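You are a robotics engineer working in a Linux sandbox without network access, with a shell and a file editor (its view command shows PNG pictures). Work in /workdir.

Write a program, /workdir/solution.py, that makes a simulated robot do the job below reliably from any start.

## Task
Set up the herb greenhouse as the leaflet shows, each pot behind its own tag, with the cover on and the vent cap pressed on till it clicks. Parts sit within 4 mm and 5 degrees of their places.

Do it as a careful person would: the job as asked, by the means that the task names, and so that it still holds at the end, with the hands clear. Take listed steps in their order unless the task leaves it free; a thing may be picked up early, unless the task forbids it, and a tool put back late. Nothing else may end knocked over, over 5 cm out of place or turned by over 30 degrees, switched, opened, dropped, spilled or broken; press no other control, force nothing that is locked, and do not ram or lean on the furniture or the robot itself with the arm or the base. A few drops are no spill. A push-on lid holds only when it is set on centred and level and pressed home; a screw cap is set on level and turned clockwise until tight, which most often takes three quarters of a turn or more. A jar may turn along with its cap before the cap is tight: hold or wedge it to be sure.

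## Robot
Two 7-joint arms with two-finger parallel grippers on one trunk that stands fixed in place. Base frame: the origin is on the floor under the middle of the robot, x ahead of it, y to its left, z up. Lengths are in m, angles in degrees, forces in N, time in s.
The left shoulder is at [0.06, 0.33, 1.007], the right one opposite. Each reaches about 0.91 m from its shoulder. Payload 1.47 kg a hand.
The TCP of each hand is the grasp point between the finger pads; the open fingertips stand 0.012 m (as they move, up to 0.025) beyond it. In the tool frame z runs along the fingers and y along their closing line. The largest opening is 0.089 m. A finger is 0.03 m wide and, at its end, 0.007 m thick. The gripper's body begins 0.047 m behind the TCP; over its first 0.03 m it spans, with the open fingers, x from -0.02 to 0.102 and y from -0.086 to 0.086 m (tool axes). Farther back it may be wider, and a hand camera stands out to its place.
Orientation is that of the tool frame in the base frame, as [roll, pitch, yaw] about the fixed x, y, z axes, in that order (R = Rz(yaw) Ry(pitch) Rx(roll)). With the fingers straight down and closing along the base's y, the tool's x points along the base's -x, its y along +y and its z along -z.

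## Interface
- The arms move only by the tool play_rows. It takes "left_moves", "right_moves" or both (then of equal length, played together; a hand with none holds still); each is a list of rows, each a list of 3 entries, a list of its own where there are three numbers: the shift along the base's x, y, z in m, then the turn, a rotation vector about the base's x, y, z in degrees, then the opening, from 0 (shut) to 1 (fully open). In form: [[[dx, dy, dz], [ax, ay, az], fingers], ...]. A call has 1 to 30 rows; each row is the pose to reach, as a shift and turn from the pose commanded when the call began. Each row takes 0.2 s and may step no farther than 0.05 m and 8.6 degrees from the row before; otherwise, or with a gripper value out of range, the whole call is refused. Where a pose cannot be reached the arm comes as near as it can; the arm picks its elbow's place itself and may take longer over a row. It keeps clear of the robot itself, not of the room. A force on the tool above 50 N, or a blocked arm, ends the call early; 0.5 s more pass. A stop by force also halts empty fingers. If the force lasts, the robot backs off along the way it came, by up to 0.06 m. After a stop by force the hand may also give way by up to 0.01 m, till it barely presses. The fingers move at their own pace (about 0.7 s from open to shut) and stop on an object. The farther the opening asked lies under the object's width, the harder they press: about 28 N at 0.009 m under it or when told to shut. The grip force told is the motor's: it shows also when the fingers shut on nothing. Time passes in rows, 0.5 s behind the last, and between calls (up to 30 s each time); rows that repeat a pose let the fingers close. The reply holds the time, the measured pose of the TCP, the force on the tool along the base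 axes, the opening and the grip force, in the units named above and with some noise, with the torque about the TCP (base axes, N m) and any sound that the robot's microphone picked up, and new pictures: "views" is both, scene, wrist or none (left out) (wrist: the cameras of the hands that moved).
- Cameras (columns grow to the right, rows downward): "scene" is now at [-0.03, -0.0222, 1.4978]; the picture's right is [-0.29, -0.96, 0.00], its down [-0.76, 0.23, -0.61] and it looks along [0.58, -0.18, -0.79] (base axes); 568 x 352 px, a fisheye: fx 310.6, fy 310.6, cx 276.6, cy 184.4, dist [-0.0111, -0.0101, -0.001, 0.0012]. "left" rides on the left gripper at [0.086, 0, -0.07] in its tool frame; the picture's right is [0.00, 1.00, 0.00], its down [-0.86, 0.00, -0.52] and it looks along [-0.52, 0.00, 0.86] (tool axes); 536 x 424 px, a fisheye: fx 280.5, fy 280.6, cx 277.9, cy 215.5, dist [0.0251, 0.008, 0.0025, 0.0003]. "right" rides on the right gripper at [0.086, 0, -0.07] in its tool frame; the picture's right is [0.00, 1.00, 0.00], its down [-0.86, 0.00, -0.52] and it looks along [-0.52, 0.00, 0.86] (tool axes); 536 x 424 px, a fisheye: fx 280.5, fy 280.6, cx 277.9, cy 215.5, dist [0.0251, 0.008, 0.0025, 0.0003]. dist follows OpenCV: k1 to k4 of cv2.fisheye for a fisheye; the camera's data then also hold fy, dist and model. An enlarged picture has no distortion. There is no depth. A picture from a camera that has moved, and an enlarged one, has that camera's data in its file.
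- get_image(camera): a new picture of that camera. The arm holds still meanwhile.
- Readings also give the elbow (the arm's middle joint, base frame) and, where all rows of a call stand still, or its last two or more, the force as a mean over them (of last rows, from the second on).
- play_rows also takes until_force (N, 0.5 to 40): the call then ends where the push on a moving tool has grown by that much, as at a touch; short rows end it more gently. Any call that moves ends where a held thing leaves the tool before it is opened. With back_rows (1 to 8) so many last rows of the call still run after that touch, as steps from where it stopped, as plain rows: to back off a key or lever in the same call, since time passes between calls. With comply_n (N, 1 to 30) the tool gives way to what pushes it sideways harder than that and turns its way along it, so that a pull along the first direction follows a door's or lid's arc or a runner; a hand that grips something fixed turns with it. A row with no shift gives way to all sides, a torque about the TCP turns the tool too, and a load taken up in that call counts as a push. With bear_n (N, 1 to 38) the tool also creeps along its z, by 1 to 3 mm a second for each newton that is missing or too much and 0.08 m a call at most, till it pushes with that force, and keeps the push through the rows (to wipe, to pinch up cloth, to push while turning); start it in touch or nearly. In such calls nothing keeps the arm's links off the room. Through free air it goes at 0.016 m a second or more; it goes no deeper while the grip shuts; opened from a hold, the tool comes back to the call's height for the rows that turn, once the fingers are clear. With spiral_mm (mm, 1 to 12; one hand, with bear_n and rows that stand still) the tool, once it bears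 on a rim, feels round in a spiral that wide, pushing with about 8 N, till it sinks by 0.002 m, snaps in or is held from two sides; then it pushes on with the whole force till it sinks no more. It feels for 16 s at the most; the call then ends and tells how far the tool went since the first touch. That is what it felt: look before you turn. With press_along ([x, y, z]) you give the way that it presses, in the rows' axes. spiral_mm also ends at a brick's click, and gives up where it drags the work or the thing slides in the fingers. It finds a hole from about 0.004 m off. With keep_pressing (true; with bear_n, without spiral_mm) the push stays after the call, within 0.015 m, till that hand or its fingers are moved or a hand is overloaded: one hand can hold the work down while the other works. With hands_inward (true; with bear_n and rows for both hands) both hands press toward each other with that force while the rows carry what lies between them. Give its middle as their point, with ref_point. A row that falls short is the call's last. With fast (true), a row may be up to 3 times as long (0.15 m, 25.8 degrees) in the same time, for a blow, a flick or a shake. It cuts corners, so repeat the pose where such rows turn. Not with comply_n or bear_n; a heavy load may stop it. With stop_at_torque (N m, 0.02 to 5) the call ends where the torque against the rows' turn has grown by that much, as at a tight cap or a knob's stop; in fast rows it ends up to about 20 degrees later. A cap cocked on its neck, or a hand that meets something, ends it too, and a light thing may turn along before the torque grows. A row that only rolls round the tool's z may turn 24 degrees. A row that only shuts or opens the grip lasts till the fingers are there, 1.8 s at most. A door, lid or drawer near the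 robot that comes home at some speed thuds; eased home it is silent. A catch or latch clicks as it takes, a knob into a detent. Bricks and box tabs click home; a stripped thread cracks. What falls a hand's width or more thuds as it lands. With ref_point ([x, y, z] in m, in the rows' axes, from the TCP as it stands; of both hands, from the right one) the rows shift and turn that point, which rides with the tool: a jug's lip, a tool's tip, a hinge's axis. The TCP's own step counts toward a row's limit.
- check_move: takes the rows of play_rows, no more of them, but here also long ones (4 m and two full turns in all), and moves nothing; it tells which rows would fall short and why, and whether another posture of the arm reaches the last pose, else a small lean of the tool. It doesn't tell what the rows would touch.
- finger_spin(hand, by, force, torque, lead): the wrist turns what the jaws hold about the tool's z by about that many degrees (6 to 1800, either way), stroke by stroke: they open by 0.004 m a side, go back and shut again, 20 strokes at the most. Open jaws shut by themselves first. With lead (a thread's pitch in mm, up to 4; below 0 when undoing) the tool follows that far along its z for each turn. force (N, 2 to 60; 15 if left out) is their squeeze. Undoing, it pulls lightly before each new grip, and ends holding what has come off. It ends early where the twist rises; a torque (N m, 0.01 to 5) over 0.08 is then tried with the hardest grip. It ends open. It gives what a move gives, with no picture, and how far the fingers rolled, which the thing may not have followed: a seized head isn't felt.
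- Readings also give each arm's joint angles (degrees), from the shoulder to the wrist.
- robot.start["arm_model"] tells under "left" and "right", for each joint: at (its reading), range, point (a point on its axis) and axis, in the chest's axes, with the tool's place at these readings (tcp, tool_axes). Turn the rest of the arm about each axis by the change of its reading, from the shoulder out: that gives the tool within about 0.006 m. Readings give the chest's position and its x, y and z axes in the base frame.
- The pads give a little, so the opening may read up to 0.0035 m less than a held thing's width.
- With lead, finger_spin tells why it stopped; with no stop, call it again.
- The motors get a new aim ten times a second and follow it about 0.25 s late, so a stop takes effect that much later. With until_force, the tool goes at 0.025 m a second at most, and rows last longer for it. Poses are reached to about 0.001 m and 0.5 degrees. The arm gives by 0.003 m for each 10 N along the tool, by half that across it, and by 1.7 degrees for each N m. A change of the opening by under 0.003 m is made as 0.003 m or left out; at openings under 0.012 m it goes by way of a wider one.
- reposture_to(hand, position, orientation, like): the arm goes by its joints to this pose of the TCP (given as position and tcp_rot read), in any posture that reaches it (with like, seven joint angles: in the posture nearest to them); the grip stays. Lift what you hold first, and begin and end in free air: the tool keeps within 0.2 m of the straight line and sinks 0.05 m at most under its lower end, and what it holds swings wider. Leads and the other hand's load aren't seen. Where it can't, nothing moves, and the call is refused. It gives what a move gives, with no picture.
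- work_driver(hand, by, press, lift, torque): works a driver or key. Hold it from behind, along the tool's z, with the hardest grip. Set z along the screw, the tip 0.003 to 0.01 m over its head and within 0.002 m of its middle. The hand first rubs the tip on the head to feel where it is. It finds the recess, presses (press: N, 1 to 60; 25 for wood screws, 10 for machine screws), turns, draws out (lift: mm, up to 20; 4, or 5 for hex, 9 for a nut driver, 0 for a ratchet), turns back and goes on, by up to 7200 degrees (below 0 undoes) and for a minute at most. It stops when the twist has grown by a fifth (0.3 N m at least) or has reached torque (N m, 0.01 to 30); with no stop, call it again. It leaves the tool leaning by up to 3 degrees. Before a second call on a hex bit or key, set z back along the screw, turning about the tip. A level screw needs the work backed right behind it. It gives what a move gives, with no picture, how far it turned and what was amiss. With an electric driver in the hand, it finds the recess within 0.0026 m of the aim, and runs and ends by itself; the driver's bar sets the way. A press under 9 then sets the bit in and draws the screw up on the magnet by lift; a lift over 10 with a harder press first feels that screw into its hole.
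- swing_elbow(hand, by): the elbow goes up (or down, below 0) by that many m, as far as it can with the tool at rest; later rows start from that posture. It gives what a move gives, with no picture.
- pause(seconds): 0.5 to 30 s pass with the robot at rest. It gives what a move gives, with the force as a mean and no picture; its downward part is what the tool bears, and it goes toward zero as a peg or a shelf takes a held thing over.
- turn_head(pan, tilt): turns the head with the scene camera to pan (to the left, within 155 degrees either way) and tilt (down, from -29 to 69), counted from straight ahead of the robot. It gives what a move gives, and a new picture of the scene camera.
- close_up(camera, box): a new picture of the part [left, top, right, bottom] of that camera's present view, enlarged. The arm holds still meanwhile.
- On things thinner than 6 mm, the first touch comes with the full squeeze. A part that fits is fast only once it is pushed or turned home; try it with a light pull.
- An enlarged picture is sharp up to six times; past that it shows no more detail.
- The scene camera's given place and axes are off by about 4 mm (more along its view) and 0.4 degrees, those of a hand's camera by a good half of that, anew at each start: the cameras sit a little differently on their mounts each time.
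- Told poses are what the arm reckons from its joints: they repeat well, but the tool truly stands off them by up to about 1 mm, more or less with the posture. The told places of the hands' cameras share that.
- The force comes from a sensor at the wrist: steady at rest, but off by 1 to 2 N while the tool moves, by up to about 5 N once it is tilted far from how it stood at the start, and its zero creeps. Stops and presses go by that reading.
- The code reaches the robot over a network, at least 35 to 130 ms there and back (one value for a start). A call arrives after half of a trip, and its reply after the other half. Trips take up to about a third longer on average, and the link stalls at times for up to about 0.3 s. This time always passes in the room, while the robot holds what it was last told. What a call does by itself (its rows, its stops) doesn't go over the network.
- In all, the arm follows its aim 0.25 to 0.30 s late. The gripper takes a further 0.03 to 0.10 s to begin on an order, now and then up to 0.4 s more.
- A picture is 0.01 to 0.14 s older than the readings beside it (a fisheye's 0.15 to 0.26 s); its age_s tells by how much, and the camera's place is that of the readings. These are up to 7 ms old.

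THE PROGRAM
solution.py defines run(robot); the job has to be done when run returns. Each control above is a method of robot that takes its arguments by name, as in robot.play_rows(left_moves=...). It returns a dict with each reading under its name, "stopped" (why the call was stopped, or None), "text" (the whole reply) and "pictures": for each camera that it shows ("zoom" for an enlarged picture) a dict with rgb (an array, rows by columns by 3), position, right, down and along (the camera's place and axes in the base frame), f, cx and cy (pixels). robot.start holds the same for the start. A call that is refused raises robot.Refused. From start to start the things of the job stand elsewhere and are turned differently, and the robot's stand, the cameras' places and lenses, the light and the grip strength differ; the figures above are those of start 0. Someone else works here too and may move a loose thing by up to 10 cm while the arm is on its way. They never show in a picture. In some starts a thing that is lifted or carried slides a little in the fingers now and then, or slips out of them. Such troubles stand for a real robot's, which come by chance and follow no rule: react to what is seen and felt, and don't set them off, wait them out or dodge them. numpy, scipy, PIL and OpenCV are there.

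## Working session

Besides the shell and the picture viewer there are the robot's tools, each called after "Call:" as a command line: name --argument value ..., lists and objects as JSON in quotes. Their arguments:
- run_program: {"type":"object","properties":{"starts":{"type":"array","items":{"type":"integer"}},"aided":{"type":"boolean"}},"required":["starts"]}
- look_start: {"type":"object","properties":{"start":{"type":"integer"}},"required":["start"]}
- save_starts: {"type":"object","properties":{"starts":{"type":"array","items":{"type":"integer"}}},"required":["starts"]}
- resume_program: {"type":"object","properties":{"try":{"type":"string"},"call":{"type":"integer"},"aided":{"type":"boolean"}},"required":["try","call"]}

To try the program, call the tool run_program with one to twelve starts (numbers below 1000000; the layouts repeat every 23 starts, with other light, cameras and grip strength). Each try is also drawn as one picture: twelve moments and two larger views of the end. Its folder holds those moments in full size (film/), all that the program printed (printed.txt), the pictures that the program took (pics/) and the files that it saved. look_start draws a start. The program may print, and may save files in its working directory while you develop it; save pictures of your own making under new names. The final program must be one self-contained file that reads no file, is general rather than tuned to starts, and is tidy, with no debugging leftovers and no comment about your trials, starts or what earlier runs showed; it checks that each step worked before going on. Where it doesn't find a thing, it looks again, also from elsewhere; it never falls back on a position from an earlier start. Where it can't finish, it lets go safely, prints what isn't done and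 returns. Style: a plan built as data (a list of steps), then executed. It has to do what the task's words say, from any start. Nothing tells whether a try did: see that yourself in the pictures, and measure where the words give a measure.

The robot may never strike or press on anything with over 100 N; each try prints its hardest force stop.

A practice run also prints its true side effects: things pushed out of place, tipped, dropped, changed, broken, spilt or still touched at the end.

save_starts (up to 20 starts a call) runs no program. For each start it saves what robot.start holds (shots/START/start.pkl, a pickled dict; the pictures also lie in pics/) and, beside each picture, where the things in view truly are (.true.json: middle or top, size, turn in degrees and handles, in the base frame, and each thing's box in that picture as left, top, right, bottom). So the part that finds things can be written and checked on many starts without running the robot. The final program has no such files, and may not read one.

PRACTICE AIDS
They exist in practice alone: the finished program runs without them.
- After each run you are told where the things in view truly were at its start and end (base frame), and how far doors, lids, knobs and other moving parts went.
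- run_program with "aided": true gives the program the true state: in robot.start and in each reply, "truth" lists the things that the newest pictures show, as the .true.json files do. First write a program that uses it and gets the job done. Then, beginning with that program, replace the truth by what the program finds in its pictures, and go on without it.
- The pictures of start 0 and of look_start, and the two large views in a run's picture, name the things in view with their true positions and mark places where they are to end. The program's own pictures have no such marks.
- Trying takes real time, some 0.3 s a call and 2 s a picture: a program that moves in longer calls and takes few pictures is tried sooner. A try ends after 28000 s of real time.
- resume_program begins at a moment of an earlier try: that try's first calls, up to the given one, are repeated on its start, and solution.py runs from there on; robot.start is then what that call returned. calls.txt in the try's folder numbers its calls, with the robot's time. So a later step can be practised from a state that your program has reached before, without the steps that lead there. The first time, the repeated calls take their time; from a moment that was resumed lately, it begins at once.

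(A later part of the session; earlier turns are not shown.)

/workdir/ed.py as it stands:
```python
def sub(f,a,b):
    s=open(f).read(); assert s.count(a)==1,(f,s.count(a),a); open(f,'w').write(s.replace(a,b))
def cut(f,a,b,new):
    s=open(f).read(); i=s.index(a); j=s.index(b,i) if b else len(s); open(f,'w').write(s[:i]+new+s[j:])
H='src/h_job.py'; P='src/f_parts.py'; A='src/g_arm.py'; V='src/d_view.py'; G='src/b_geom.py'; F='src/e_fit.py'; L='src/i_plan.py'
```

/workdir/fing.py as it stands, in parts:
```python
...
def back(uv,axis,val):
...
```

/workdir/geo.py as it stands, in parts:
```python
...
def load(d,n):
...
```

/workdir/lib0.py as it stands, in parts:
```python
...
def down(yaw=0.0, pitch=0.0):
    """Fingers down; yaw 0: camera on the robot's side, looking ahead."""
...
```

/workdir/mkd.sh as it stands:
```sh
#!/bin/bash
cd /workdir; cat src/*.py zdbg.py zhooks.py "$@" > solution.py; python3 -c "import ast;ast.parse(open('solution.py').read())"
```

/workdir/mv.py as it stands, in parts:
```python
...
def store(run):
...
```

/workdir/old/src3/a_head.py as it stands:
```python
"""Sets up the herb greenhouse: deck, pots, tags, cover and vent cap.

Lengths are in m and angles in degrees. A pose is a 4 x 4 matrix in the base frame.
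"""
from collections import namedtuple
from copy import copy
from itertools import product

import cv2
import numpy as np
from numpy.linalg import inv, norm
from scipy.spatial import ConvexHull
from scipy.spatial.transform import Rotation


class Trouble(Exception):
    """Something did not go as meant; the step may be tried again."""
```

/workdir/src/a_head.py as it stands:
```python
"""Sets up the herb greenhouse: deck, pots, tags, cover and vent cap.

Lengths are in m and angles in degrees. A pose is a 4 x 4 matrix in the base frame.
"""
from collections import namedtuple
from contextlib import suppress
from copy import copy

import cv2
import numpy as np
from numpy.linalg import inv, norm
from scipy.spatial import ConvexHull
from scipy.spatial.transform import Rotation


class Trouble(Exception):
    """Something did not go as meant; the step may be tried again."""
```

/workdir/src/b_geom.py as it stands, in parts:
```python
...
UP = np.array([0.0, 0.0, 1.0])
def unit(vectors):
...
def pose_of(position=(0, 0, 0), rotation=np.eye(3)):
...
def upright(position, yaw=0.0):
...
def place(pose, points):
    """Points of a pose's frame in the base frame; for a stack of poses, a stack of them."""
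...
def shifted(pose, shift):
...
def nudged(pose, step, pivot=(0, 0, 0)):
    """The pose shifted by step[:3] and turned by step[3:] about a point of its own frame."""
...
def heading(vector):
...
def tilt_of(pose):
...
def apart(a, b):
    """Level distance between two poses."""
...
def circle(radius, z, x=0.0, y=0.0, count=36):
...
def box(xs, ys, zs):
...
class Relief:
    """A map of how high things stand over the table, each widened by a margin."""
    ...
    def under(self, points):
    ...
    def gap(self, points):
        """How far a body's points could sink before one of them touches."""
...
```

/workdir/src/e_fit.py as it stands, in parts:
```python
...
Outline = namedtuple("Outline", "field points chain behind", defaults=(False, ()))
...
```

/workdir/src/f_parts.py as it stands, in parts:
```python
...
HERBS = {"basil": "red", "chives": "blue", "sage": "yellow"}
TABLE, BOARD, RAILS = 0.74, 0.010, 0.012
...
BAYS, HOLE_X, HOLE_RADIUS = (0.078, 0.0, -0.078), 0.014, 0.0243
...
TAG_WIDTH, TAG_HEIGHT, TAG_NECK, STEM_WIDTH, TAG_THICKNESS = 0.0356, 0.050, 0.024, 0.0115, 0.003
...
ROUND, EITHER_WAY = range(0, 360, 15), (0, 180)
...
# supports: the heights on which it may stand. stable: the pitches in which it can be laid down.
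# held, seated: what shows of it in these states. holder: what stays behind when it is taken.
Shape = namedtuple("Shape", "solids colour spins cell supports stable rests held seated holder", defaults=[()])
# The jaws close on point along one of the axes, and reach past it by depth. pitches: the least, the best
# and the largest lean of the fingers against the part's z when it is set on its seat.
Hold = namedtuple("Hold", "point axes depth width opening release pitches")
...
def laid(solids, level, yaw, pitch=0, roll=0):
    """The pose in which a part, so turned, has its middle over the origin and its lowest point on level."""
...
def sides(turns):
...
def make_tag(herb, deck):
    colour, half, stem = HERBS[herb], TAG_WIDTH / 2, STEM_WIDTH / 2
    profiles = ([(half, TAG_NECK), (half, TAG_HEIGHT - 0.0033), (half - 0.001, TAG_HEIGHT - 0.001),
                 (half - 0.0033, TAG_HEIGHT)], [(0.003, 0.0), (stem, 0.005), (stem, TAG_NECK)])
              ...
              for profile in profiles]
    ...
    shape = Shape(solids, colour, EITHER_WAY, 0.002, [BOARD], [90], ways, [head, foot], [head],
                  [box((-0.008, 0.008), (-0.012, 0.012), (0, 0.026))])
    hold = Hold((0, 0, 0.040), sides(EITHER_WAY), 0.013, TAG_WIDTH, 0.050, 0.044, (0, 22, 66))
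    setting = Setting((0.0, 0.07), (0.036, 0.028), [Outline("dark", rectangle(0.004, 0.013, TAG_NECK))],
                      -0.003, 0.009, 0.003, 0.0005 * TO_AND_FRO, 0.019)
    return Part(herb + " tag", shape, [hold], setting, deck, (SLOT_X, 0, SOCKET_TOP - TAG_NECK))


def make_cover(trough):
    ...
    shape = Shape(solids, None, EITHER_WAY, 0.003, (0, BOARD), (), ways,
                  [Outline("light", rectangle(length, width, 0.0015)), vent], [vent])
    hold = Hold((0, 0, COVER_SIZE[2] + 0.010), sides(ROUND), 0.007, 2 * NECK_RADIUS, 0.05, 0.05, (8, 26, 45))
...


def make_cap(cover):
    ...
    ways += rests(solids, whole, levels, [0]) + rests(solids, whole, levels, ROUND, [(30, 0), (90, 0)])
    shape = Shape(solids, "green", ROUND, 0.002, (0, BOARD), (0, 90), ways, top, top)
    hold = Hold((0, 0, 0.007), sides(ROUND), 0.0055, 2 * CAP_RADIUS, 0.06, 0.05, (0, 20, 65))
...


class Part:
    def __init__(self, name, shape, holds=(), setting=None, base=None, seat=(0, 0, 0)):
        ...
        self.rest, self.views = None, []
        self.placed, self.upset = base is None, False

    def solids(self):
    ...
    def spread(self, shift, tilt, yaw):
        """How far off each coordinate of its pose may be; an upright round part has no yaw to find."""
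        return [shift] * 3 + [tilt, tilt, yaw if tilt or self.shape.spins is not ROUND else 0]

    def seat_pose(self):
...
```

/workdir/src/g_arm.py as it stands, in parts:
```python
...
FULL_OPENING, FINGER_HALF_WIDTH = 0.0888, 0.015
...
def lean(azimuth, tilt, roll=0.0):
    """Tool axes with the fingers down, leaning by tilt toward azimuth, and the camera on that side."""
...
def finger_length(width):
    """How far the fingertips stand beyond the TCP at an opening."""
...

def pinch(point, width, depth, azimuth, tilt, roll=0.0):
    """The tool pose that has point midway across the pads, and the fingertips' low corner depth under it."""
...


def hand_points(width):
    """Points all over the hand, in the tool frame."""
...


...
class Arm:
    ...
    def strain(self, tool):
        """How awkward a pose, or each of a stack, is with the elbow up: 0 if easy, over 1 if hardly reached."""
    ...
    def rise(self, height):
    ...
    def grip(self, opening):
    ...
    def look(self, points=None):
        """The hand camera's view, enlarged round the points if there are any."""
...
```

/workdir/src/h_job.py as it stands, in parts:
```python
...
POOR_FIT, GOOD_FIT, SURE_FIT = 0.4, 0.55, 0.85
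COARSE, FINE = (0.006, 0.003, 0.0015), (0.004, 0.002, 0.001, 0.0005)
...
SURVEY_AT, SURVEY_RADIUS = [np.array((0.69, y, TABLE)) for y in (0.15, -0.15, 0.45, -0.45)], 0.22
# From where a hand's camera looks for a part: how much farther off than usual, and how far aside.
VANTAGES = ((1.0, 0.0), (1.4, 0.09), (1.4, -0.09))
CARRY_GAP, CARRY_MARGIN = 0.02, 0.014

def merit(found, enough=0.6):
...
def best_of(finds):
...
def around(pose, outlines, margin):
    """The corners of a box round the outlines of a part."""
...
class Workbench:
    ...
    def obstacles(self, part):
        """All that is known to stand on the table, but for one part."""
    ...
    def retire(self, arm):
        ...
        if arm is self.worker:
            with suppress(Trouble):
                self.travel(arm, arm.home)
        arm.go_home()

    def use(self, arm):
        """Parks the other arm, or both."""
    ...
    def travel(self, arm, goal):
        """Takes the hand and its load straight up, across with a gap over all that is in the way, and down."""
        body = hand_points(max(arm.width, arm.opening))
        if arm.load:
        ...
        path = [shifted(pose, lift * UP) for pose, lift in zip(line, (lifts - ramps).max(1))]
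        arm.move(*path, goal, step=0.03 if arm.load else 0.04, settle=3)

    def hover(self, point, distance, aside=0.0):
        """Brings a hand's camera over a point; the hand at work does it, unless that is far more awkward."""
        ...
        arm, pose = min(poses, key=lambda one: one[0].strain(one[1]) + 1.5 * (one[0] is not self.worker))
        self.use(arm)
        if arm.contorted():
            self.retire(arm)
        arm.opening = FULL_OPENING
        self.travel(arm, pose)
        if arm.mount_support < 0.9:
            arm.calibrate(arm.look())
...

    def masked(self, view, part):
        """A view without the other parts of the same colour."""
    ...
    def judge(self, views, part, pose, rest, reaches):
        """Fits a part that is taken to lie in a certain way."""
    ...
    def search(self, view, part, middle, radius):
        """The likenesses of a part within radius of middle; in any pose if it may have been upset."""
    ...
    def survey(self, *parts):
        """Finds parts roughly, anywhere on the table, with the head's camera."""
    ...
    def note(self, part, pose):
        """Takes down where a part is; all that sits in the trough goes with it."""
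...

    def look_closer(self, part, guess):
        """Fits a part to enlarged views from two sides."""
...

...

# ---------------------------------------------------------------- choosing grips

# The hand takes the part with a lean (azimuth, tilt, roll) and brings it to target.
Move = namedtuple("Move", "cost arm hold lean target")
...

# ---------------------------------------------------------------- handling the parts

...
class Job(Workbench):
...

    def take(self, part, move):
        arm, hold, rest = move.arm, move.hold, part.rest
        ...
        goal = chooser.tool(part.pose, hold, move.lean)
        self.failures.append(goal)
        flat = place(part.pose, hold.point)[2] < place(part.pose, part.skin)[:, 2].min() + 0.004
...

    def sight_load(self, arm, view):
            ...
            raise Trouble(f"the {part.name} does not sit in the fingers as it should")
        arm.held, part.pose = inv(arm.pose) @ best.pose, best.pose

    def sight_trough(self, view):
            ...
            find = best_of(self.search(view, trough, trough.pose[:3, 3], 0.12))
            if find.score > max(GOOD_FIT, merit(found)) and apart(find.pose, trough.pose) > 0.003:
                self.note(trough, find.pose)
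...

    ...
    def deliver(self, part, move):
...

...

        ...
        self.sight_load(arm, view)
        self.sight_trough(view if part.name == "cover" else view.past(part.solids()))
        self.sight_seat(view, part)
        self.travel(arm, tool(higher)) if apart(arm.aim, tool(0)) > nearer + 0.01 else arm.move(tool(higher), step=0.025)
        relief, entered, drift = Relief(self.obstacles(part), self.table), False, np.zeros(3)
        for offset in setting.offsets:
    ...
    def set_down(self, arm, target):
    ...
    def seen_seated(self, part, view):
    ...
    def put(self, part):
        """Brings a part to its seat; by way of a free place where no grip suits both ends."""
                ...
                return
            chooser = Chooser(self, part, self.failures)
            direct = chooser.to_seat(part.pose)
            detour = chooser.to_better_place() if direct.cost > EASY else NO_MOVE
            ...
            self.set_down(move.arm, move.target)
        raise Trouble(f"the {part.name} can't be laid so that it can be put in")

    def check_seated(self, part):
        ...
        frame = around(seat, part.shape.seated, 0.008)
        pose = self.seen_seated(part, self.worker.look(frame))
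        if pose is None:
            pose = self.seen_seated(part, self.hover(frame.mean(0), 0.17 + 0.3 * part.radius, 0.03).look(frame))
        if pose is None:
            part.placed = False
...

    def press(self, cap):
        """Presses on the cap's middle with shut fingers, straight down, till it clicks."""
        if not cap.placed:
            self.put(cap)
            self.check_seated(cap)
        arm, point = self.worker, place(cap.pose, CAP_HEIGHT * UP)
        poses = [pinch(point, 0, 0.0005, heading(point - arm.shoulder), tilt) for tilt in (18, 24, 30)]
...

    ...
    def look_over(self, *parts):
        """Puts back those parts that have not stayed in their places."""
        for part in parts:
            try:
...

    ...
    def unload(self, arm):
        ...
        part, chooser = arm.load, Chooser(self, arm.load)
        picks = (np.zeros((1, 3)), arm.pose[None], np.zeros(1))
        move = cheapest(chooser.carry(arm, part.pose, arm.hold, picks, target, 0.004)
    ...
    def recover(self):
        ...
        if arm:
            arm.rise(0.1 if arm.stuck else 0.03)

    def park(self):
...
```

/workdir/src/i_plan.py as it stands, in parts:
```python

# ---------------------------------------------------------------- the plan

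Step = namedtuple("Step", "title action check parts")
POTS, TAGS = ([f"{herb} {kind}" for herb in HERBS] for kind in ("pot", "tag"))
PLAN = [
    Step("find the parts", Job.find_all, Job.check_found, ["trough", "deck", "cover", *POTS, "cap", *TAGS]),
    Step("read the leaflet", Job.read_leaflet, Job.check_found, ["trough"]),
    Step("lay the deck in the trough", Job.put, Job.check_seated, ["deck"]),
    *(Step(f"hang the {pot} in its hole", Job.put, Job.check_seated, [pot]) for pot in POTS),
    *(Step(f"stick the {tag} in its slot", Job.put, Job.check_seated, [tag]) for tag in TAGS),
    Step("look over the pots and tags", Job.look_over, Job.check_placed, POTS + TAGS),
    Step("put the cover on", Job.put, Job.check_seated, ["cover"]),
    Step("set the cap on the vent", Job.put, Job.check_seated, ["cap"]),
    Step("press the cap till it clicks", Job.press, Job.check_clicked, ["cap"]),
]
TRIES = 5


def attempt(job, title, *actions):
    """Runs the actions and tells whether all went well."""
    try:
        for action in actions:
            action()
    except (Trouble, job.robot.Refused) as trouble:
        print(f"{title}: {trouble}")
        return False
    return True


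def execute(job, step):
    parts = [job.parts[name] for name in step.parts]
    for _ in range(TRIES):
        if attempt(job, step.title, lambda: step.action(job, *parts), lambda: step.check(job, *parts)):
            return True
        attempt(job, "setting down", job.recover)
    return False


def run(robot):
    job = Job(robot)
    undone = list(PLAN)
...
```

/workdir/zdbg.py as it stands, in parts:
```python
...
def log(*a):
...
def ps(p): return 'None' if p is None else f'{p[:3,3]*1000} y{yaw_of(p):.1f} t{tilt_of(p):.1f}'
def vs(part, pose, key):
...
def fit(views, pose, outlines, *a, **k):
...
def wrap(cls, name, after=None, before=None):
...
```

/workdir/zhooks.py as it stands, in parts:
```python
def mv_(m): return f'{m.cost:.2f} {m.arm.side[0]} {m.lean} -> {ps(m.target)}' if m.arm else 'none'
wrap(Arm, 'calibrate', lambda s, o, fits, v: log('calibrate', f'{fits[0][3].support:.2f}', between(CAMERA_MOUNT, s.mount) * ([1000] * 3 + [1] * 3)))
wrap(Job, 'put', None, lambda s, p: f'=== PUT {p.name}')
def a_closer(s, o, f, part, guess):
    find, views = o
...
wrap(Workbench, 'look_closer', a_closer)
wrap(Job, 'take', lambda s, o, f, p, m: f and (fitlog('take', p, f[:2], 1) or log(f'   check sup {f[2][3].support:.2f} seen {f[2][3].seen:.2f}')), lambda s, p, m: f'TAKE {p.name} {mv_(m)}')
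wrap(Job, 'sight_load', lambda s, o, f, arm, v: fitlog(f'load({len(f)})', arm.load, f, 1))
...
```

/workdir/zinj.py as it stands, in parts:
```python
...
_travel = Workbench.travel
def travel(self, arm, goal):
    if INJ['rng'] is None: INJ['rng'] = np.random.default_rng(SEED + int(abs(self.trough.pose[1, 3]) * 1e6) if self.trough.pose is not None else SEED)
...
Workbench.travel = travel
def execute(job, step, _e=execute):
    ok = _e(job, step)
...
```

```bash
cd /workdir
python3 - <<'E'
from ed import *
sub('src/a_head.py','from copy import copy\n','from copy import copy\nfrom itertools import product\n')
# ---- parts
sub(P,'''# held, seated: what shows of it in these states. holder: what stays behind when it is taken.
Shape = namedtuple("Shape", "solids colour spins cell supports stable rests held seated holder", defaults=[()])''',
'''# held, seated: what shows of it in these states. holder: what stays behind when it is taken.
# hollow: what tells its underside, where that is shaped like its top. clear: one can see through it.
Shape = namedtuple("Shape", "solids colour spins cell supports stable rests held seated holder hollow clear",
                   defaults=[(), (), False])''')
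sub(P,'''                  [box((-0.008, 0.008), (-0.012, 0.012), (0, 0.026))])
    hold = Hold((0, 0, 0.040), sides(EITHER_WAY), 0.013, TAG_WIDTH, 0.050, 0.044, (0, 22, 66))
''','''                  holder=[box((-0.008, 0.008), (-0.012, 0.012), (0, 0.026))])
    holds = [Hold((0, 0, 0.040), sides(EITHER_WAY), 0.013, TAG_WIDTH, 0.050, 0.044, (0, 22, 66)),
             Hold((0, 0, 0.012), sides(EITHER_WAY), 0.003, STEM_WIDTH, 0.024, 0.024, ()),
             Hold((0, 0, TAG_HEIGHT / 2), [UP, -UP], 0.003, TAG_HEIGHT, 0.062, 0.062, ())]
''')
sub(P,'''" tag", shape, [hold], setting''','''" tag", shape, holds, setting''')
sub(P,"vent], [vent])","vent], [vent], clear=True)")
sub(P,"(0, 90), ways, top, top)",'''(0, 90), ways, top, top,
                  hollow=[Outline("dark", circle(0.0145, 0))])''')
sub(P,"        self.placed, self.upset = base is None, False\n","        self.placed, self.upset, self.height_known = base is None, False, False\n")
sub(P,"        return [shift] * 3 + [tilt, tilt, yaw if tilt or self.shape.spins is not ROUND else 0]\n",
'''        yaw = yaw if tilt or self.shape.spins is not ROUND else 0
        return [shift, shift, 0 if self.height_known else shift, tilt, tilt, yaw]

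    def flipped(self, pose):
        return pose @ nudged(np.eye(4), np.array([0, 0, 0, 180, 0, 0]), self.centre)

    def alike(self, pose, flips=False):
        """Of the poses in which it would look the same, the one nearest to the last."""
        poses = [one @ upright((0, 0, 0), spin) for one in (pose, self.flipped(pose))[:1 + flips]
                 for spin in self.shape.spins]
        return min(poses, key=lambda one: norm((one - self.pose)[:3, :3]))
''')
# ---- arm
cut(A,"def pinch(","def hand_points",'''def pinch(point, width, depth, azimuth, tilt, roll=0.0, off=0.0):
    """The tool pose that has the fingertips' low corner depth under point.

    At point's height, it lies off the middle of the pads by that share of their breadth.
    """
    level, axes = lean(azimuth, 0, roll), lean(azimuth, tilt, roll)
    way, slope = (1 if tilt >= 0 else -1), np.tan(np.radians(abs(tilt) + 0.01))
    behind = depth * slope
    ahead = min(depth / slope, 2 * FINGER_HALF_WIDTH * np.hypot(1, slope) - behind)
    corner = point + level @ (way * (behind - ahead) / 2 + off * (behind + ahead), 0, depth)
    return pose_of(corner - axes @ (-way * FINGER_HALF_WIDTH, 0, finger_length(width)), axes)


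''')
# ---- workbench
sub(H,'''# From where a hand's camera looks for a part: how much farther off than usual, and how far aside.
VANTAGES = ((1.0, 0.0), (1.4, 0.09), (1.4, -0.09))
''','''HOVER_TILTS, HOVER_SHIFTS = range(15, 55, 5), (0, 0.07, -0.07)
''')
cut(H,"    def travel(self","        body = hand_points",'''    def travel(self, arm, goal, descend=True):
        """Takes the hand and its load straight up, across with a gap over all that is in the way, and down."""
''')
sub(H,"        arm.move(*path, goal, step=0.03 if arm.load else 0.04, settle=3)\n","        arm.move(*path, goal if descend else path[-1], step=0.03 if arm.load else 0.04, settle=3)\n")
cut(H,"    def hover(self","        self.use(arm)\n        if arm.contorted",'''    def hover(self, part, point, distance, earlier=()):
        """Brings a hand's camera over a point, where it has a clear view that differs from the earlier ones."""
        relief = Relief(self.obstacles(part), self.table)
        ring, steps = point + circle(0.5 * part.radius, 0, count=12), np.linspace(0.05, 0.6, 20)[:, None, None]
        choices = []
        for arm, tilt, shift in product(self.arms, HOVER_TILTS, HOVER_SHIFTS):
            axes = lean(heading(point - arm.shoulder), tilt)
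            pose = pose_of(point - axes @ (distance * arm.mount[:3, 2] + arm.mount[:3, 3] + (0, shift, 0)), axes)
            eye = place(pose, arm.mount[:3, 3])
            hidden = np.mean(relief.gap(np.swapaxes(ring + steps * (eye - ring), 0, 1)) < 0)
            sameness = sum(max(0, 1 - norm((eye - view.pose[:3, 3])[:2]) / 0.14) for view in earlier)
            cost = arm.strain(pose) + 1.5 * (arm is not self.worker) + 2 * hidden + sameness + 3 * abs(shift)
            choices.append((cost, arm, pose))
        _, arm, pose = min(choices, key=lambda choice: choice[0])
''')
sub(H,"        self.travel(arm, pose)\n        if arm.mount","        self.travel(arm, pose, descend=False)\n        if arm.mount")
cut(H,"    def look_closer","# ---------------------------------------------------------------- choosing",'''    def look_closer(self, part, guess, wide):
        """Fits a part to enlarged views from two sides."""
        middle, views = place(guess.pose, part.centre), []
        for _ in range(2):
            arm = self.hover(part, middle, 0.19 + 0.45 * part.radius, views or [wide])
            views.append(self.masked(arm.look(middle + box(*[(-part.radius - 0.01, part.radius + 0.01)] * 3)), part))
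        finds = [guess] + [find for view in views for find in self.search(view, part, middle, 0.025)[:4]]
        finds = [self.judge(views, part, find.pose, find.rest, (0.008,) + COARSE + (0.001,)) for find in finds]
        return best_of(find._replace(score=find.score + 0.04 * find.rest.steady) for find in finds), views

    def right_way_up(self, views, part, pose):
        """Tells a part's underside from its top by the face that a view shows best."""
        if not part.shape.hollow:
            return pose
        slants = [unit((view.pose - pose)[:3, 3]) @ pose[:3, 2] for view in views]
        slant, view = max(zip(slants, views), key=lambda pair: abs(pair[0]))
        if abs(slant) < 0.4:
            return part.alike(pose, flips=True)
        hollow_shown, top_shown = (pose, part.flipped(pose))[::1 if slant < 0 else -1]
        found = fit([view], hollow_shown, part.shape.hollow, (0.0005, 0.0005, 0, 0, 0, 0), (0.001, 0.0007))
        return hollow_shown if found.support > 0.5 else top_shown

    def places_to_look(self, part):
        """Where it was; where the head's camera sees it; then all along the table. With each, how far to stand off."""
        for anew in (False, True):
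            if anew:
                self.survey(part)
            yield from ((part.middle(), farther) for farther in (1.0, 1.4, 1.4))
        yield from ((point, 1.7) for point in SURVEY_AT)

    def find(self, part):
        """Finds a part exactly, with a hand's camera."""
        wides = []
        for point, farther in self.places_to_look(part):
            wides.append(self.hover(part, point, farther * (0.2 + 0.45 * part.radius), wides).look())
            find, views = best_of(self.search(wides[-1], part, point, 0.12 * farther)), wides[-1:]
            if find.score > POOR_FIT and (part.upset or find.score < GOOD_FIT):
                find, views = self.look_closer(part, find, wides[-1])
            if find.score > GOOD_FIT:
                self.note(part, part.alike(self.right_way_up(views, part, find.pose)))
                part.rest, part.views, part.height_known = find.rest, views, part is self.trough
                return
            part.upset = part is not self.trough
        raise Trouble(f"the {part.name} is nowhere to be seen")


''')
# ---- chooser
cut(H,"# The hand takes the part with a lean","# ---------------------------------------------------------------- handling",'''# The hand meets the part with a lean (azimuth, tilt, roll, share off the pads' middle) and brings it to target.
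# Its purpose is "seat", "aside" (to a free place) or "shove" (with one finger, off what it lies against).
Move = namedtuple("Move", "cost purpose arm hold lean target", defaults=[None] * 5)
Picks = namedtuple("Picks", "leans tools costs")
NO_MOVE = Move(np.inf)
TILTS = range(-35, 65, 5)
EASY, AWKWARD, HOPELESS = 1.8, 2.8, 6.0
SHOVE = 0.03


def cheapest(moves):
    return min(moves, key=lambda move: move.cost, default=NO_MOVE)


def shove_inset(hold):
    """How far the open hand stands off centre when one finger is over the part's edge."""
    return (hold.opening - 0.65 * hold.width) / 2


class Chooser:
    """Weighs the ways to take a part and to set it down, among the things that stand on the table."""

    def __init__(self, bench, part, failures=()):
        self.bench, self.part, self.failures = bench, part, failures
        self.near, self.wide = (Relief(bench.obstacles(part), bench.table, margin) for margin in (0, 0.006))
        self.firsts = [other.first_pose[:3, 3] for other in bench.parts.values() if other.first_pose is not None]
        self.front = min(first[0] for first in self.firsts)

    def tool(self, pose, hold, angles):
        """The tool's pose for a grip, as deep as what lies under the part allows."""
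        point = place(pose, hold.point)
        floor = max(self.near.under(point), place(pose, self.part.skin)[:, 2].min())
        return pinch(point, hold.width, np.clip(point[2] - floor - 0.001, 0.001, hold.depth), *angles)

    def crowding(self, tools, opening, allowed):
        """The cost of a hand's being near things, where it may stay higher by allowed."""
        points = place(tools, hand_points(opening))
        lift, wide_lift = (np.maximum(0, -relief.gap(points)) for relief in (self.near, self.wide))
        beyond = np.maximum(0, lift - allowed)
        return (0.3 * np.minimum(1, lift / allowed) + np.minimum(beyond / 0.001, 2 + beyond / 0.005)
                + 0.4 * np.minimum(1, (wide_lift - lift) / 0.01))

    def reachable(self, arm, pose, hold):
        """The leans with which an arm can reach for the part in a pose."""
        axes = [axis for axis in np.array(hold.axes) @ pose[:3, :3].T if abs(axis[2]) < 0.65]
        leans = np.array([(heading(axis) - 90, tilt, np.degrees(np.arcsin(axis[2])), off) for axis in axes
                          for tilt in TILTS for off in ((0, 0.3, -0.3) if self.part.upset else (0,))]).reshape(-1, 4)
        tools = np.array([self.tool(pose, hold, angles) for angles in leans]).reshape(-1, 4, 4)
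        costs = np.maximum(arm.strain(tools), arm.strain(pose_of(0.08 * UP) @ tools))
        costs += np.abs(leans[:, 3]) + (leans[:, 2] / 50) ** 2 + 0.4 * (self.bench.worker not in (None, arm))
        for failed in self.failures:
            costs += 1.5 * (norm(tools[:, :3, :3] - failed[:3, :3], axis=(1, 2)) < 0.4) * (apart(failed, pose) < 0.07)
        return Picks(*(column[costs < HOPELESS / 2] for column in (leans, tools, costs)))

    def picks(self, arm, pose, hold):
        picks = self.reachable(arm, pose, hold)
        spare = 0.5 * (hold is not self.part.holds[0])
        return picks._replace(costs=picks.costs + self.crowding(picks.tools, hold.opening, 0.002) + spare)

    def carry(self, purpose, arm, pose, hold, picks, target):
        """The cheapest of the picks for bringing the part from pose to target, in any spin that fits."""
        targets = np.array([target @ upright((0, 0, 0), spin) for spin in self.part.shape.spins])
        ends = targets[:, None] @ inv(pose) @ picks.tools
        swing = np.abs(ends[..., :3, :3] - picks.tools[:, :3, :3]).sum((-1, -2))
        costs = picks.costs + arm.strain(ends) + 0.03 * swing + 4 * ends[..., 2, 1] ** 2
        spins, rows = np.unravel_index(np.argsort(costs, axis=None)[:400], costs.shape)
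        allowed = self.part.setting.drop if purpose == "seat" else 0.004
        costs = costs[spins, rows] + self.crowding(ends[spins, rows], hold.release, allowed)
        return cheapest(Move(cost, purpose, arm, hold, picks.leans[row], targets[spin])
                        for cost, spin, row in zip(costs, spins, rows))

    def to_seat(self, pose):
        part, hold = self.part, self.part.holds[0]
        least, best, most = hold.pitches
        moves = []
        for arm in self.bench.arms:
            leans, tools, costs = self.picks(arm, pose, hold)
            up = pose[:3, 2] @ tools[:, :3, :3]
            pitch = np.degrees(np.arctan2(up[:, 0], -up[:, 2]))
            costs = costs + 0.8 * (1 - 1 / (1 + ((pitch - best) / 18) ** 2))
            picks = Picks(*(column[(pitch > least - 1) & (pitch < most + 1)] for column in (leans, tools, costs)))
            moves.append(self.carry("seat", arm, pose, hold, picks, part.seat_pose()))
        return cheapest(moves)

    def free_poses(self, pitches):
        """Poses on free parts of the table: in front of the trough, and where parts stood at first."""
        part, bench = self.part, self.bench
        if not part.shape.stable:
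            return [part.first_pose]
        spots = [(self.front, bench.trough.pose[1, 3] + y, bench.table) for y in (0, 0.07, -0.07)]
        spots += [(x, y, bench.table + BOARD) for x, y, _ in self.firsts]
        poses = [pose_of(spot) @ laid(part.shape.solids, 0, yaw, pitch) for spot in spots for pitch in pitches
                 for yaw in (range(0, 360, 30) if pitch % 180 else [0])]
        swollen = part.centre + 1.3 * (part.skin - part.centre)
        return [pose for pose in poses if self.wide.gap(place(pose, swollen)) > -0.012]

    def to_better_place(self):
        """The move to a free place that is cheapest together with the move from there to the seat."""
        part, best = self.part, NO_MOVE
        ways = [(arm, hold, self.picks(arm, part.pose, hold)) for arm in self.bench.arms for hold in part.holds]
        ways = [(arm, hold, Picks(*(column[np.argsort(picks.costs)[:150]] for column in picks)))
                for arm, hold, picks in ways]
        moves = [cheapest(self.carry("aside", arm, part.pose, hold, picks, target) for arm, hold, picks in ways)
                 for target in self.free_poses(part.shape.stable)]
        for move in sorted(moves, key=lambda move: move.cost)[:40]:
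            if move.cost < min(best.cost, HOPELESS):
                best = cheapest([best, move._replace(cost=move.cost + self.to_seat(move.target).cost)])
        return best

    def shove(self):
        """The best way to push the part to where it has more room, and not toward the table's edge."""
        part, hold = self.part, self.part.holds[0]
        body, hand, moves = place(part.pose, part.skin), hand_points(hold.opening), []
        roomy = Relief(self.bench.obstacles(part), self.bench.table, 0.02)
        for arm in self.bench.arms:
            for (angles, tool, cost), side in product(zip(*self.reachable(arm, part.pose, hold)), (1, -1)):
                way = side * unit(tool[:3, 1] * (1, 1, 0))
                path = place(tool, hand) + way * (shove_inset(hold) + np.linspace(0, SHOVE, 4))[:, None, None]
                lift = max(0, -self.near.gap(path).min()) / np.ptp(body[:, 2])
                end = body + SHOVE * way
                cost += 3 * max(0, lift - 0.2) + 10 * max(0, lift - 0.5) + (angles[2] / 15) ** 2
                cost += 4 * np.mean(roomy.under(end) > end[:, 2] + 0.003) + 2 * (self.near.gap(end) < -0.004)
                cost += 3 * (way[0] < -0.2 and end[:, 0].mean() < self.front - 0.01)
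                moves.append(Move(AWKWARD + cost, "shove", arm, hold, angles, shifted(part.pose, SHOVE * way)))
        return cheapest(moves)

    def best(self):
        move = self.to_seat(self.part.pose)
        if move.cost > EASY:
            detour = self.to_better_place()
            move = cheapest([move, detour._replace(cost=detour.cost + 0.3)])
        if move.cost > AWKWARD:
            move = cheapest([move, self.shove()])
        if move.cost > HOPELESS:
            raise Trouble(f"no hand can get at the {self.part.name}")
        return move


''')
# ---- job
cut(H,"    def take(self, part, move):","        self.failures.append(goal)",'''    def approach(self, part, move):
        """Brings the open hand over a part, looks at it once more and tells the tool's pose for the grip."""
        arm, hold, rest = move.arm, move.hold, part.rest
        chooser = Chooser(self, part)
        self.use(arm)
        arm.opening = hold.opening
        self.travel(arm, shifted(chooser.tool(part.pose, hold, move.lean), 0.05 * UP), descend=False)
        view = self.masked(arm.look(around(part.pose, rest.close, 0.012)), part)
        spread = part.spread(0.002, 0 if rest.steady else 2, 2)
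        pose = part.flipped(part.pose) if part.shape.hollow and tilt_of(part.pose) > 90 else part.pose
        found = max((fit(part.views + [view], pose, rest.close, spread, reaches, hold.point)
                     for reaches in (FINE[1:], COARSE + FINE[2:])), key=merit)
        check = fit([view], found.pose, rest.close, part.spread(0.0003, 0, 0), (0.001,))
        if merit(check, 0.3) < POOR_FIT:
            raise Trouble(f"the {part.name} is no longer where it was")
        part.pose = found.pose @ inv(pose) @ part.pose
        return chooser.tool(part.pose, hold, move.lean)

    def shove(self, part, move):
        arm, push = move.arm, (move.target - part.pose)[:3, 3]
        start = shifted(self.approach(part, move), shove_inset(move.hold) * unit(push))
        path = place(start, hand_points(move.hold.opening)) + np.linspace(0 * push, push, 4)[:, None]
        lift = max(0, 0.001 - Relief(self.obstacles(part), self.table).gap(path).min())
        self.failures.append(start)
        part.upset = True
        if arm.move(shifted(start, 0.05 * UP), shifted(start, lift * UP), step=0.005, until_force=3):
            arm.rise(-0.002)
        arm.move(shifted(arm.aim, push), step=0.004)
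        arm.rise(0.05)
        part.pose = move.target

    def take(self, part, move):
        arm, hold = move.arm, move.hold
        goal = self.approach(part, move)
''')
sub(H,'''        arm.held, part.pose = inv(arm.pose) @ best.pose, best.pose
''','''        part.pose = self.right_way_up([view], part, best.pose)
        arm.held = inv(arm.pose) @ part.pose
        if tilt_of(part.pose) > 90:
            raise Trouble(f"the {part.name} is upside down")
''')
sub(H,"find.score > max(GOOD_FIT, merit(found)) and","find.score > max(GOOD_FIT, merit(found) + 0.05) and")
sub(H,'view if part.name == "cover" else','view if part.shape.clear else')
sub(H,"        self.travel(arm, tool(higher)) if apart(arm.aim, tool(0)) > nearer + 0.01 else arm.move(tool(higher), step=0.025)\n",
"        if apart(arm.aim, tool(0)) > 0.003:\n            self.travel(arm, tool(higher), descend=False)\n")
cut(H,"            chooser = Chooser(self, part, self.failures)\n","        raise Trouble(f\"the {part.name} can't be laid",'''            move = Chooser(self, part, self.failures).best()
            if move.purpose == "shove":
                self.shove(part, move)
                continue
            self.take(part, move)
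            if move.purpose == "seat":
                return self.deliver(part, move)
            self.set_down(move.arm, move.target)
''')
sub(H,'''            pose = self.seen_seated(part, self.hover(frame.mean(0), 0.17 + 0.3 * part.radius, 0.03).look(frame))
''','''            arm = self.hover(part, frame.mean(0), 0.17 + 0.3 * part.radius, [view])
            pose = self.seen_seated(part, arm.look(frame))
''')
sub(H,"        pose = self.seen_seated(part, self.worker.look(frame))\n","        view = self.worker.look(frame)\n        pose = self.seen_seated(part, view)\n")
sub(H,'''        if not cap.placed:
            self.put(cap)
            self.check_seated(cap)
''','')
sub(H,'''        """Puts back those parts that have not stayed in their places."""
''','''        """Puts back those parts that have not stayed in their places; a cover that lies on them is laid aside."""
        cover = self.parts["cover"]
        if cover.upset:
            self.find(cover)
            if Relief(self.trough.solids(), self.table).under(place(cover.pose, cover.skin)).max() > self.table + 0.01:
                move = Chooser(self, cover, self.failures).to_better_place()
                if move.cost > HOPELESS:
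                    raise Trouble("no hand can get at the cover")
                self.take(cover, move)
                self.set_down(move.arm, move.target)
''')
cut(H,"        picks = (np.zeros((1, 3))","        with suppress(Trouble):\n            if move.cost",'''        picks = Picks(np.zeros((1, 4)), arm.pose[None], np.zeros(1))
        move = cheapest(chooser.carry("aside", arm, part.pose, arm.hold, picks, target)
                        for target in chooser.free_poses({0, *part.shape.stable, *[180] * len(part.shape.hollow)}))
''')
sub(H,"            arm.rise(0.1 if arm.stuck else 0.03)\n","            with suppress(Trouble):\n                arm.rise(0.08 if arm.stuck else 0.02)\n")
open(L,'w').write('''

# ---------------------------------------------------------------- the plan

# After a failed try, the plan goes on from so many steps back.
Step = namedtuple("Step", "title action check parts back", defaults=[0])
POTS, TAGS = ([f"{herb} {kind}" for herb in HERBS] for kind in ("pot", "tag"))
PLAN = [
    Step("find the parts", Job.find_all, Job.check_found, ["trough", "deck", "cover", *POTS, "cap", *TAGS]),
    Step("read the leaflet", Job.read_leaflet, Job.check_found, ["trough"]),
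    Step("lay the deck in the trough", Job.put, Job.check_seated, ["deck"]),
    *(Step(f"hang the {pot} in its hole", Job.put, Job.check_seated, [pot]) for pot in POTS),
    *(Step(f"stick the {tag} in its slot", Job.put, Job.check_seated, [tag]) for tag in TAGS),
    Step("look over the pots and tags", Job.look_over, Job.check_placed, POTS + TAGS),
    Step("put the cover on", Job.put, Job.check_seated, ["cover"], back=1),
    Step("set the cap on the vent", Job.put, Job.check_seated, ["cap"]),
    Step("press the cap till it clicks", Job.press, Job.check_clicked, ["cap"], back=1),
]
TRIES = 6


def attempt(job, title, parts, *actions):
    """Runs the actions on the parts and tells whether all went well."""
    try:
        for action in actions:
            action(job, *(job.parts[name] for name in parts))
    except (Trouble, job.robot.Refused) as trouble:
        print(f"{title}: {trouble}")
        return False
    return True


def run(robot):
    job, index, failures = Job(robot), 0, [0] * len(PLAN)
    while index < len(PLAN) and max(failures) < TRIES:
        step = PLAN[index]
        if attempt(job, step.title, step.parts, step.action, step.check):
            index += 1
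        else:
            attempt(job, "freeing the hand", [], Job.recover)
            failures[index] += 1
            index -= step.back
    attempt(job, "parking", [], Job.park)
    undone = [step.title for step in PLAN[index:]]
    print("Not done: " + "; ".join(undone) if undone else "The greenhouse is set up.")
''')
sub('zhooks.py',"def mv_(m): return f'{m.cost:.2f} ","def mv_(m): return f'{m.purpose} {m.cost:.2f} ")
sub('zhooks.py',"def a_closer(s, o, f, part, guess):","def a_closer(s, o, f, part, guess, wide):")
sub('zhooks.py',"wrap(Job, 'take', lambda","wrap(Workbench, 'right_way_up', lambda s, o, f, v, p, q: p.shape.hollow and log('way up', ps(o), [round(x[3].support, 2) for x in f], vs(p, o, v[-1].key)))\nwrap(Job, 'look_over', None, lambda s, *p: '=== LOOK OVER')\nwrap(Job, 'approach', lambda")
cut('zinj.py',"def execute(job",None,'')
E
cat > t.py <<'E'
from mv import *
import time
class Fake:
    start=pickle.load(open('shots/0/start.pkl','rb'))
def show(m): return f'{m.purpose} {m.cost:.2f} {m.arm.side[0]} w{m.hold.width:.3f} {m.lean.round(1)} -> {m.target[:3,3].round(3)} t{tilt_of(m.target):.0f}' if m.arm else 'none'
def setup(upto,tx=.696,ty=-.005,tyaw=-1):
    J=Job(Fake); P=J.parts
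    J.note(P['trough'],upright((tx,ty,.74),tyaw))
    for n,(x,y,z,yaw) in {'deck':(.669,-.242,.765,92),'cover':(.675,-.373,.75,92),'basil pot':(.675,.245,.75,0),'chives pot':(.765,.245,.75,0),'sage pot':(.575,.235,.75,0),'basil tag':(.766,.345,.75,0),'chives tag':(.636,.345,.75,0),'sage tag':(.701,.345,.75,0),'cap':(.575,.345,.75,0)}.items(): J.note(P[n],upright((x,y+ty,z),yaw))
    for h,y in zip(HERBS,BAYS):
        for k in('pot','tag'): P[f'{h} {k}'].seat[1,3]=y
    for n in ['deck',*POTS,*TAGS,'cover','cap']:
        if n==upto: break
        P[n].pose=P[n].seat_pose(); P[n].placed=True
    J.worker=J.arms[0]
    return J,P[upto]
def best(J,p):
    t0=time.time()
    try: r=show(Chooser(J,p).best())
    except Trouble as e: r=str(e)
    return r+f' {time.time()-t0:.1f}s'
if __name__=='__main__':
    V,M=store('024_start6'); J,p=setup('sage pot'); p.upset=True
    p.pose=[m[2] for m in M if m[0]=='closer sage pot'][0]; print('pot at wall',best(J,p))
    p.pose=shifted(p.pose,(-.03,0,0)); print('  after',best(J,p))
    J,p=setup('chives tag'); p.upset=True; p.pose=[m[2] for m in M if m[0]=='closer chives tag'][0]; print('tag on deck',best(J,p))
    J,p=setup('cap',.731,-.015,5); p.upset=True; p.pose=p.flipped(upright((.687,.141,.74))); print('cap flipped at wall',best(J,p))
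    p.pose=upright((.687,.141,.74)); print('cap at wall',best(J,p))
    p.pose=p.flipped(upright((.62,.28,.75))); print('cap flipped',best(J,p))
    m=Chooser(J,p).best(); p.pose=m.target; print('  then',best(J,p))
    V,M=store('024_start8'); J,p=setup('cap'); p.pose=upright((.687,.141,.74))
    for k in (413,415,417,419): print(k,tilt_of(J.right_way_up([V[k]],p,upright((.6868,.1405,.741)))))
    for run in ('022_start0','022_start1','023_start2','023_start3','023_start4','023_start5','023_start7','024_start6'):
        V,M=store(run)
        print(run,[round(fit([V[k]],p.flipped(q),p.shape.hollow,(0.0005, 0.0005, 0, 0, 0, 0), (0.001, 0.0007)).support,2) for l,k,q,*_ in M if l.endswith(' cap') and k>10])
    V,M=store('024_start8'); print([(k,round(fit([V[k]],p.flipped(q),p.shape.hollow,(0.0005, 0.0005, 0, 0, 0, 0), (0.001, 0.0007)).support,2)) for l,k,q,*_ in M if l.endswith(' cap') and k>10])
E
python3 t.py
```

```text
pot at wall shove 3.16 l w0.054 [-98.5 -10.    8.6   0. ] -> [ 0.582 -0.014  0.76 ] t78 11.6s
  after seat 1.27 l w0.054 [-98.5 -20.    8.6   0. ] -> [ 0.709 -0.083  0.752] t0 0.2s
tag on deck no hand can get at the chives tag 1.4s
cap flipped at wall aside 2.06 l w0.037 [-90.  60.  -0.   0.] -> [0.575 0.323 0.768] t90 11.0s
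cap at wall seat 1.24 l w0.037 [-90.  60.   0.   0.] -> [ 0.731 -0.015  0.884] t0 0.3s
cap flipped aside 1.65 l w0.037 [60. 50. -0.  0.] -> [0.575 0.337 0.768] t90 11.0s
  then seat 1.06 l w0.037 [-90.  -35.    0.    0.3] -> [ 0.731 -0.015  0.884] t0 0.2s
413 0.0
415 0.0
417 0.0
419 0.0
022_start0 [np.float64(0.02), np.float64(0.0), np.float64(0.05), np.float64(0.01), np.float64(0.0), np.float64(0.0)]
022_start1 [np.float64(0.0), np.float64(0.0), np.float64(0.06), np.float64(0.0), np.float64(0.0), np.float64(0.0)]
023_start2 [np.float64(0.0), np.float64(0.0), np.float64(0.01), np.float64(0.0), np.float64(0.0), np.float64(0.0)]
023_start3 [np.float64(0.0), np.float64(0.0), np.float64(0.03), np.float64(0.0), np.float64(0.0), np.float64(0.0), np.float64(0.0), np.float64(0.0), np.float64(0.0), np.float64(0.0)]
023_start4 [np.float64(0.0), np.float64(0.0), np.float64(0.04), np.float64(0.0), np.float64(0.0), np.float64(0.0)]
023_start5 [np.float64(0.0), np.float64(0.0), np.float64(0.0), np.float64(0.0), np.float64(0.06), np.float64(0.0), np.float64(0.0), np.float64(0.0)]
023_start7 [np.float64(0.04), np.float64(0.0), np.float64(0.03), np.float64(0.01), np.float64(0.01), np.float64(0.01)]
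024_start6 [np.float64(0.02), np.float64(0.0), np.float64(0.0), np.float64(0.0), np.float64(0.0), np.float64(0.0), np.float64(0.0), np.float64(0.0), np.float64(0.1), np.float64(0.0), np.float64(0.0), np.float64(0.0)]
[(402, np.float64(0.02)), (404, np.float64(0.0)), (413, np.float64(0.52)), (415, np.float64(0.55)), (417, np.float64(0.32)), (415, np.float64(0.36)), (417, np.float64(0.31)), (419, np.float64(0.56))]
```

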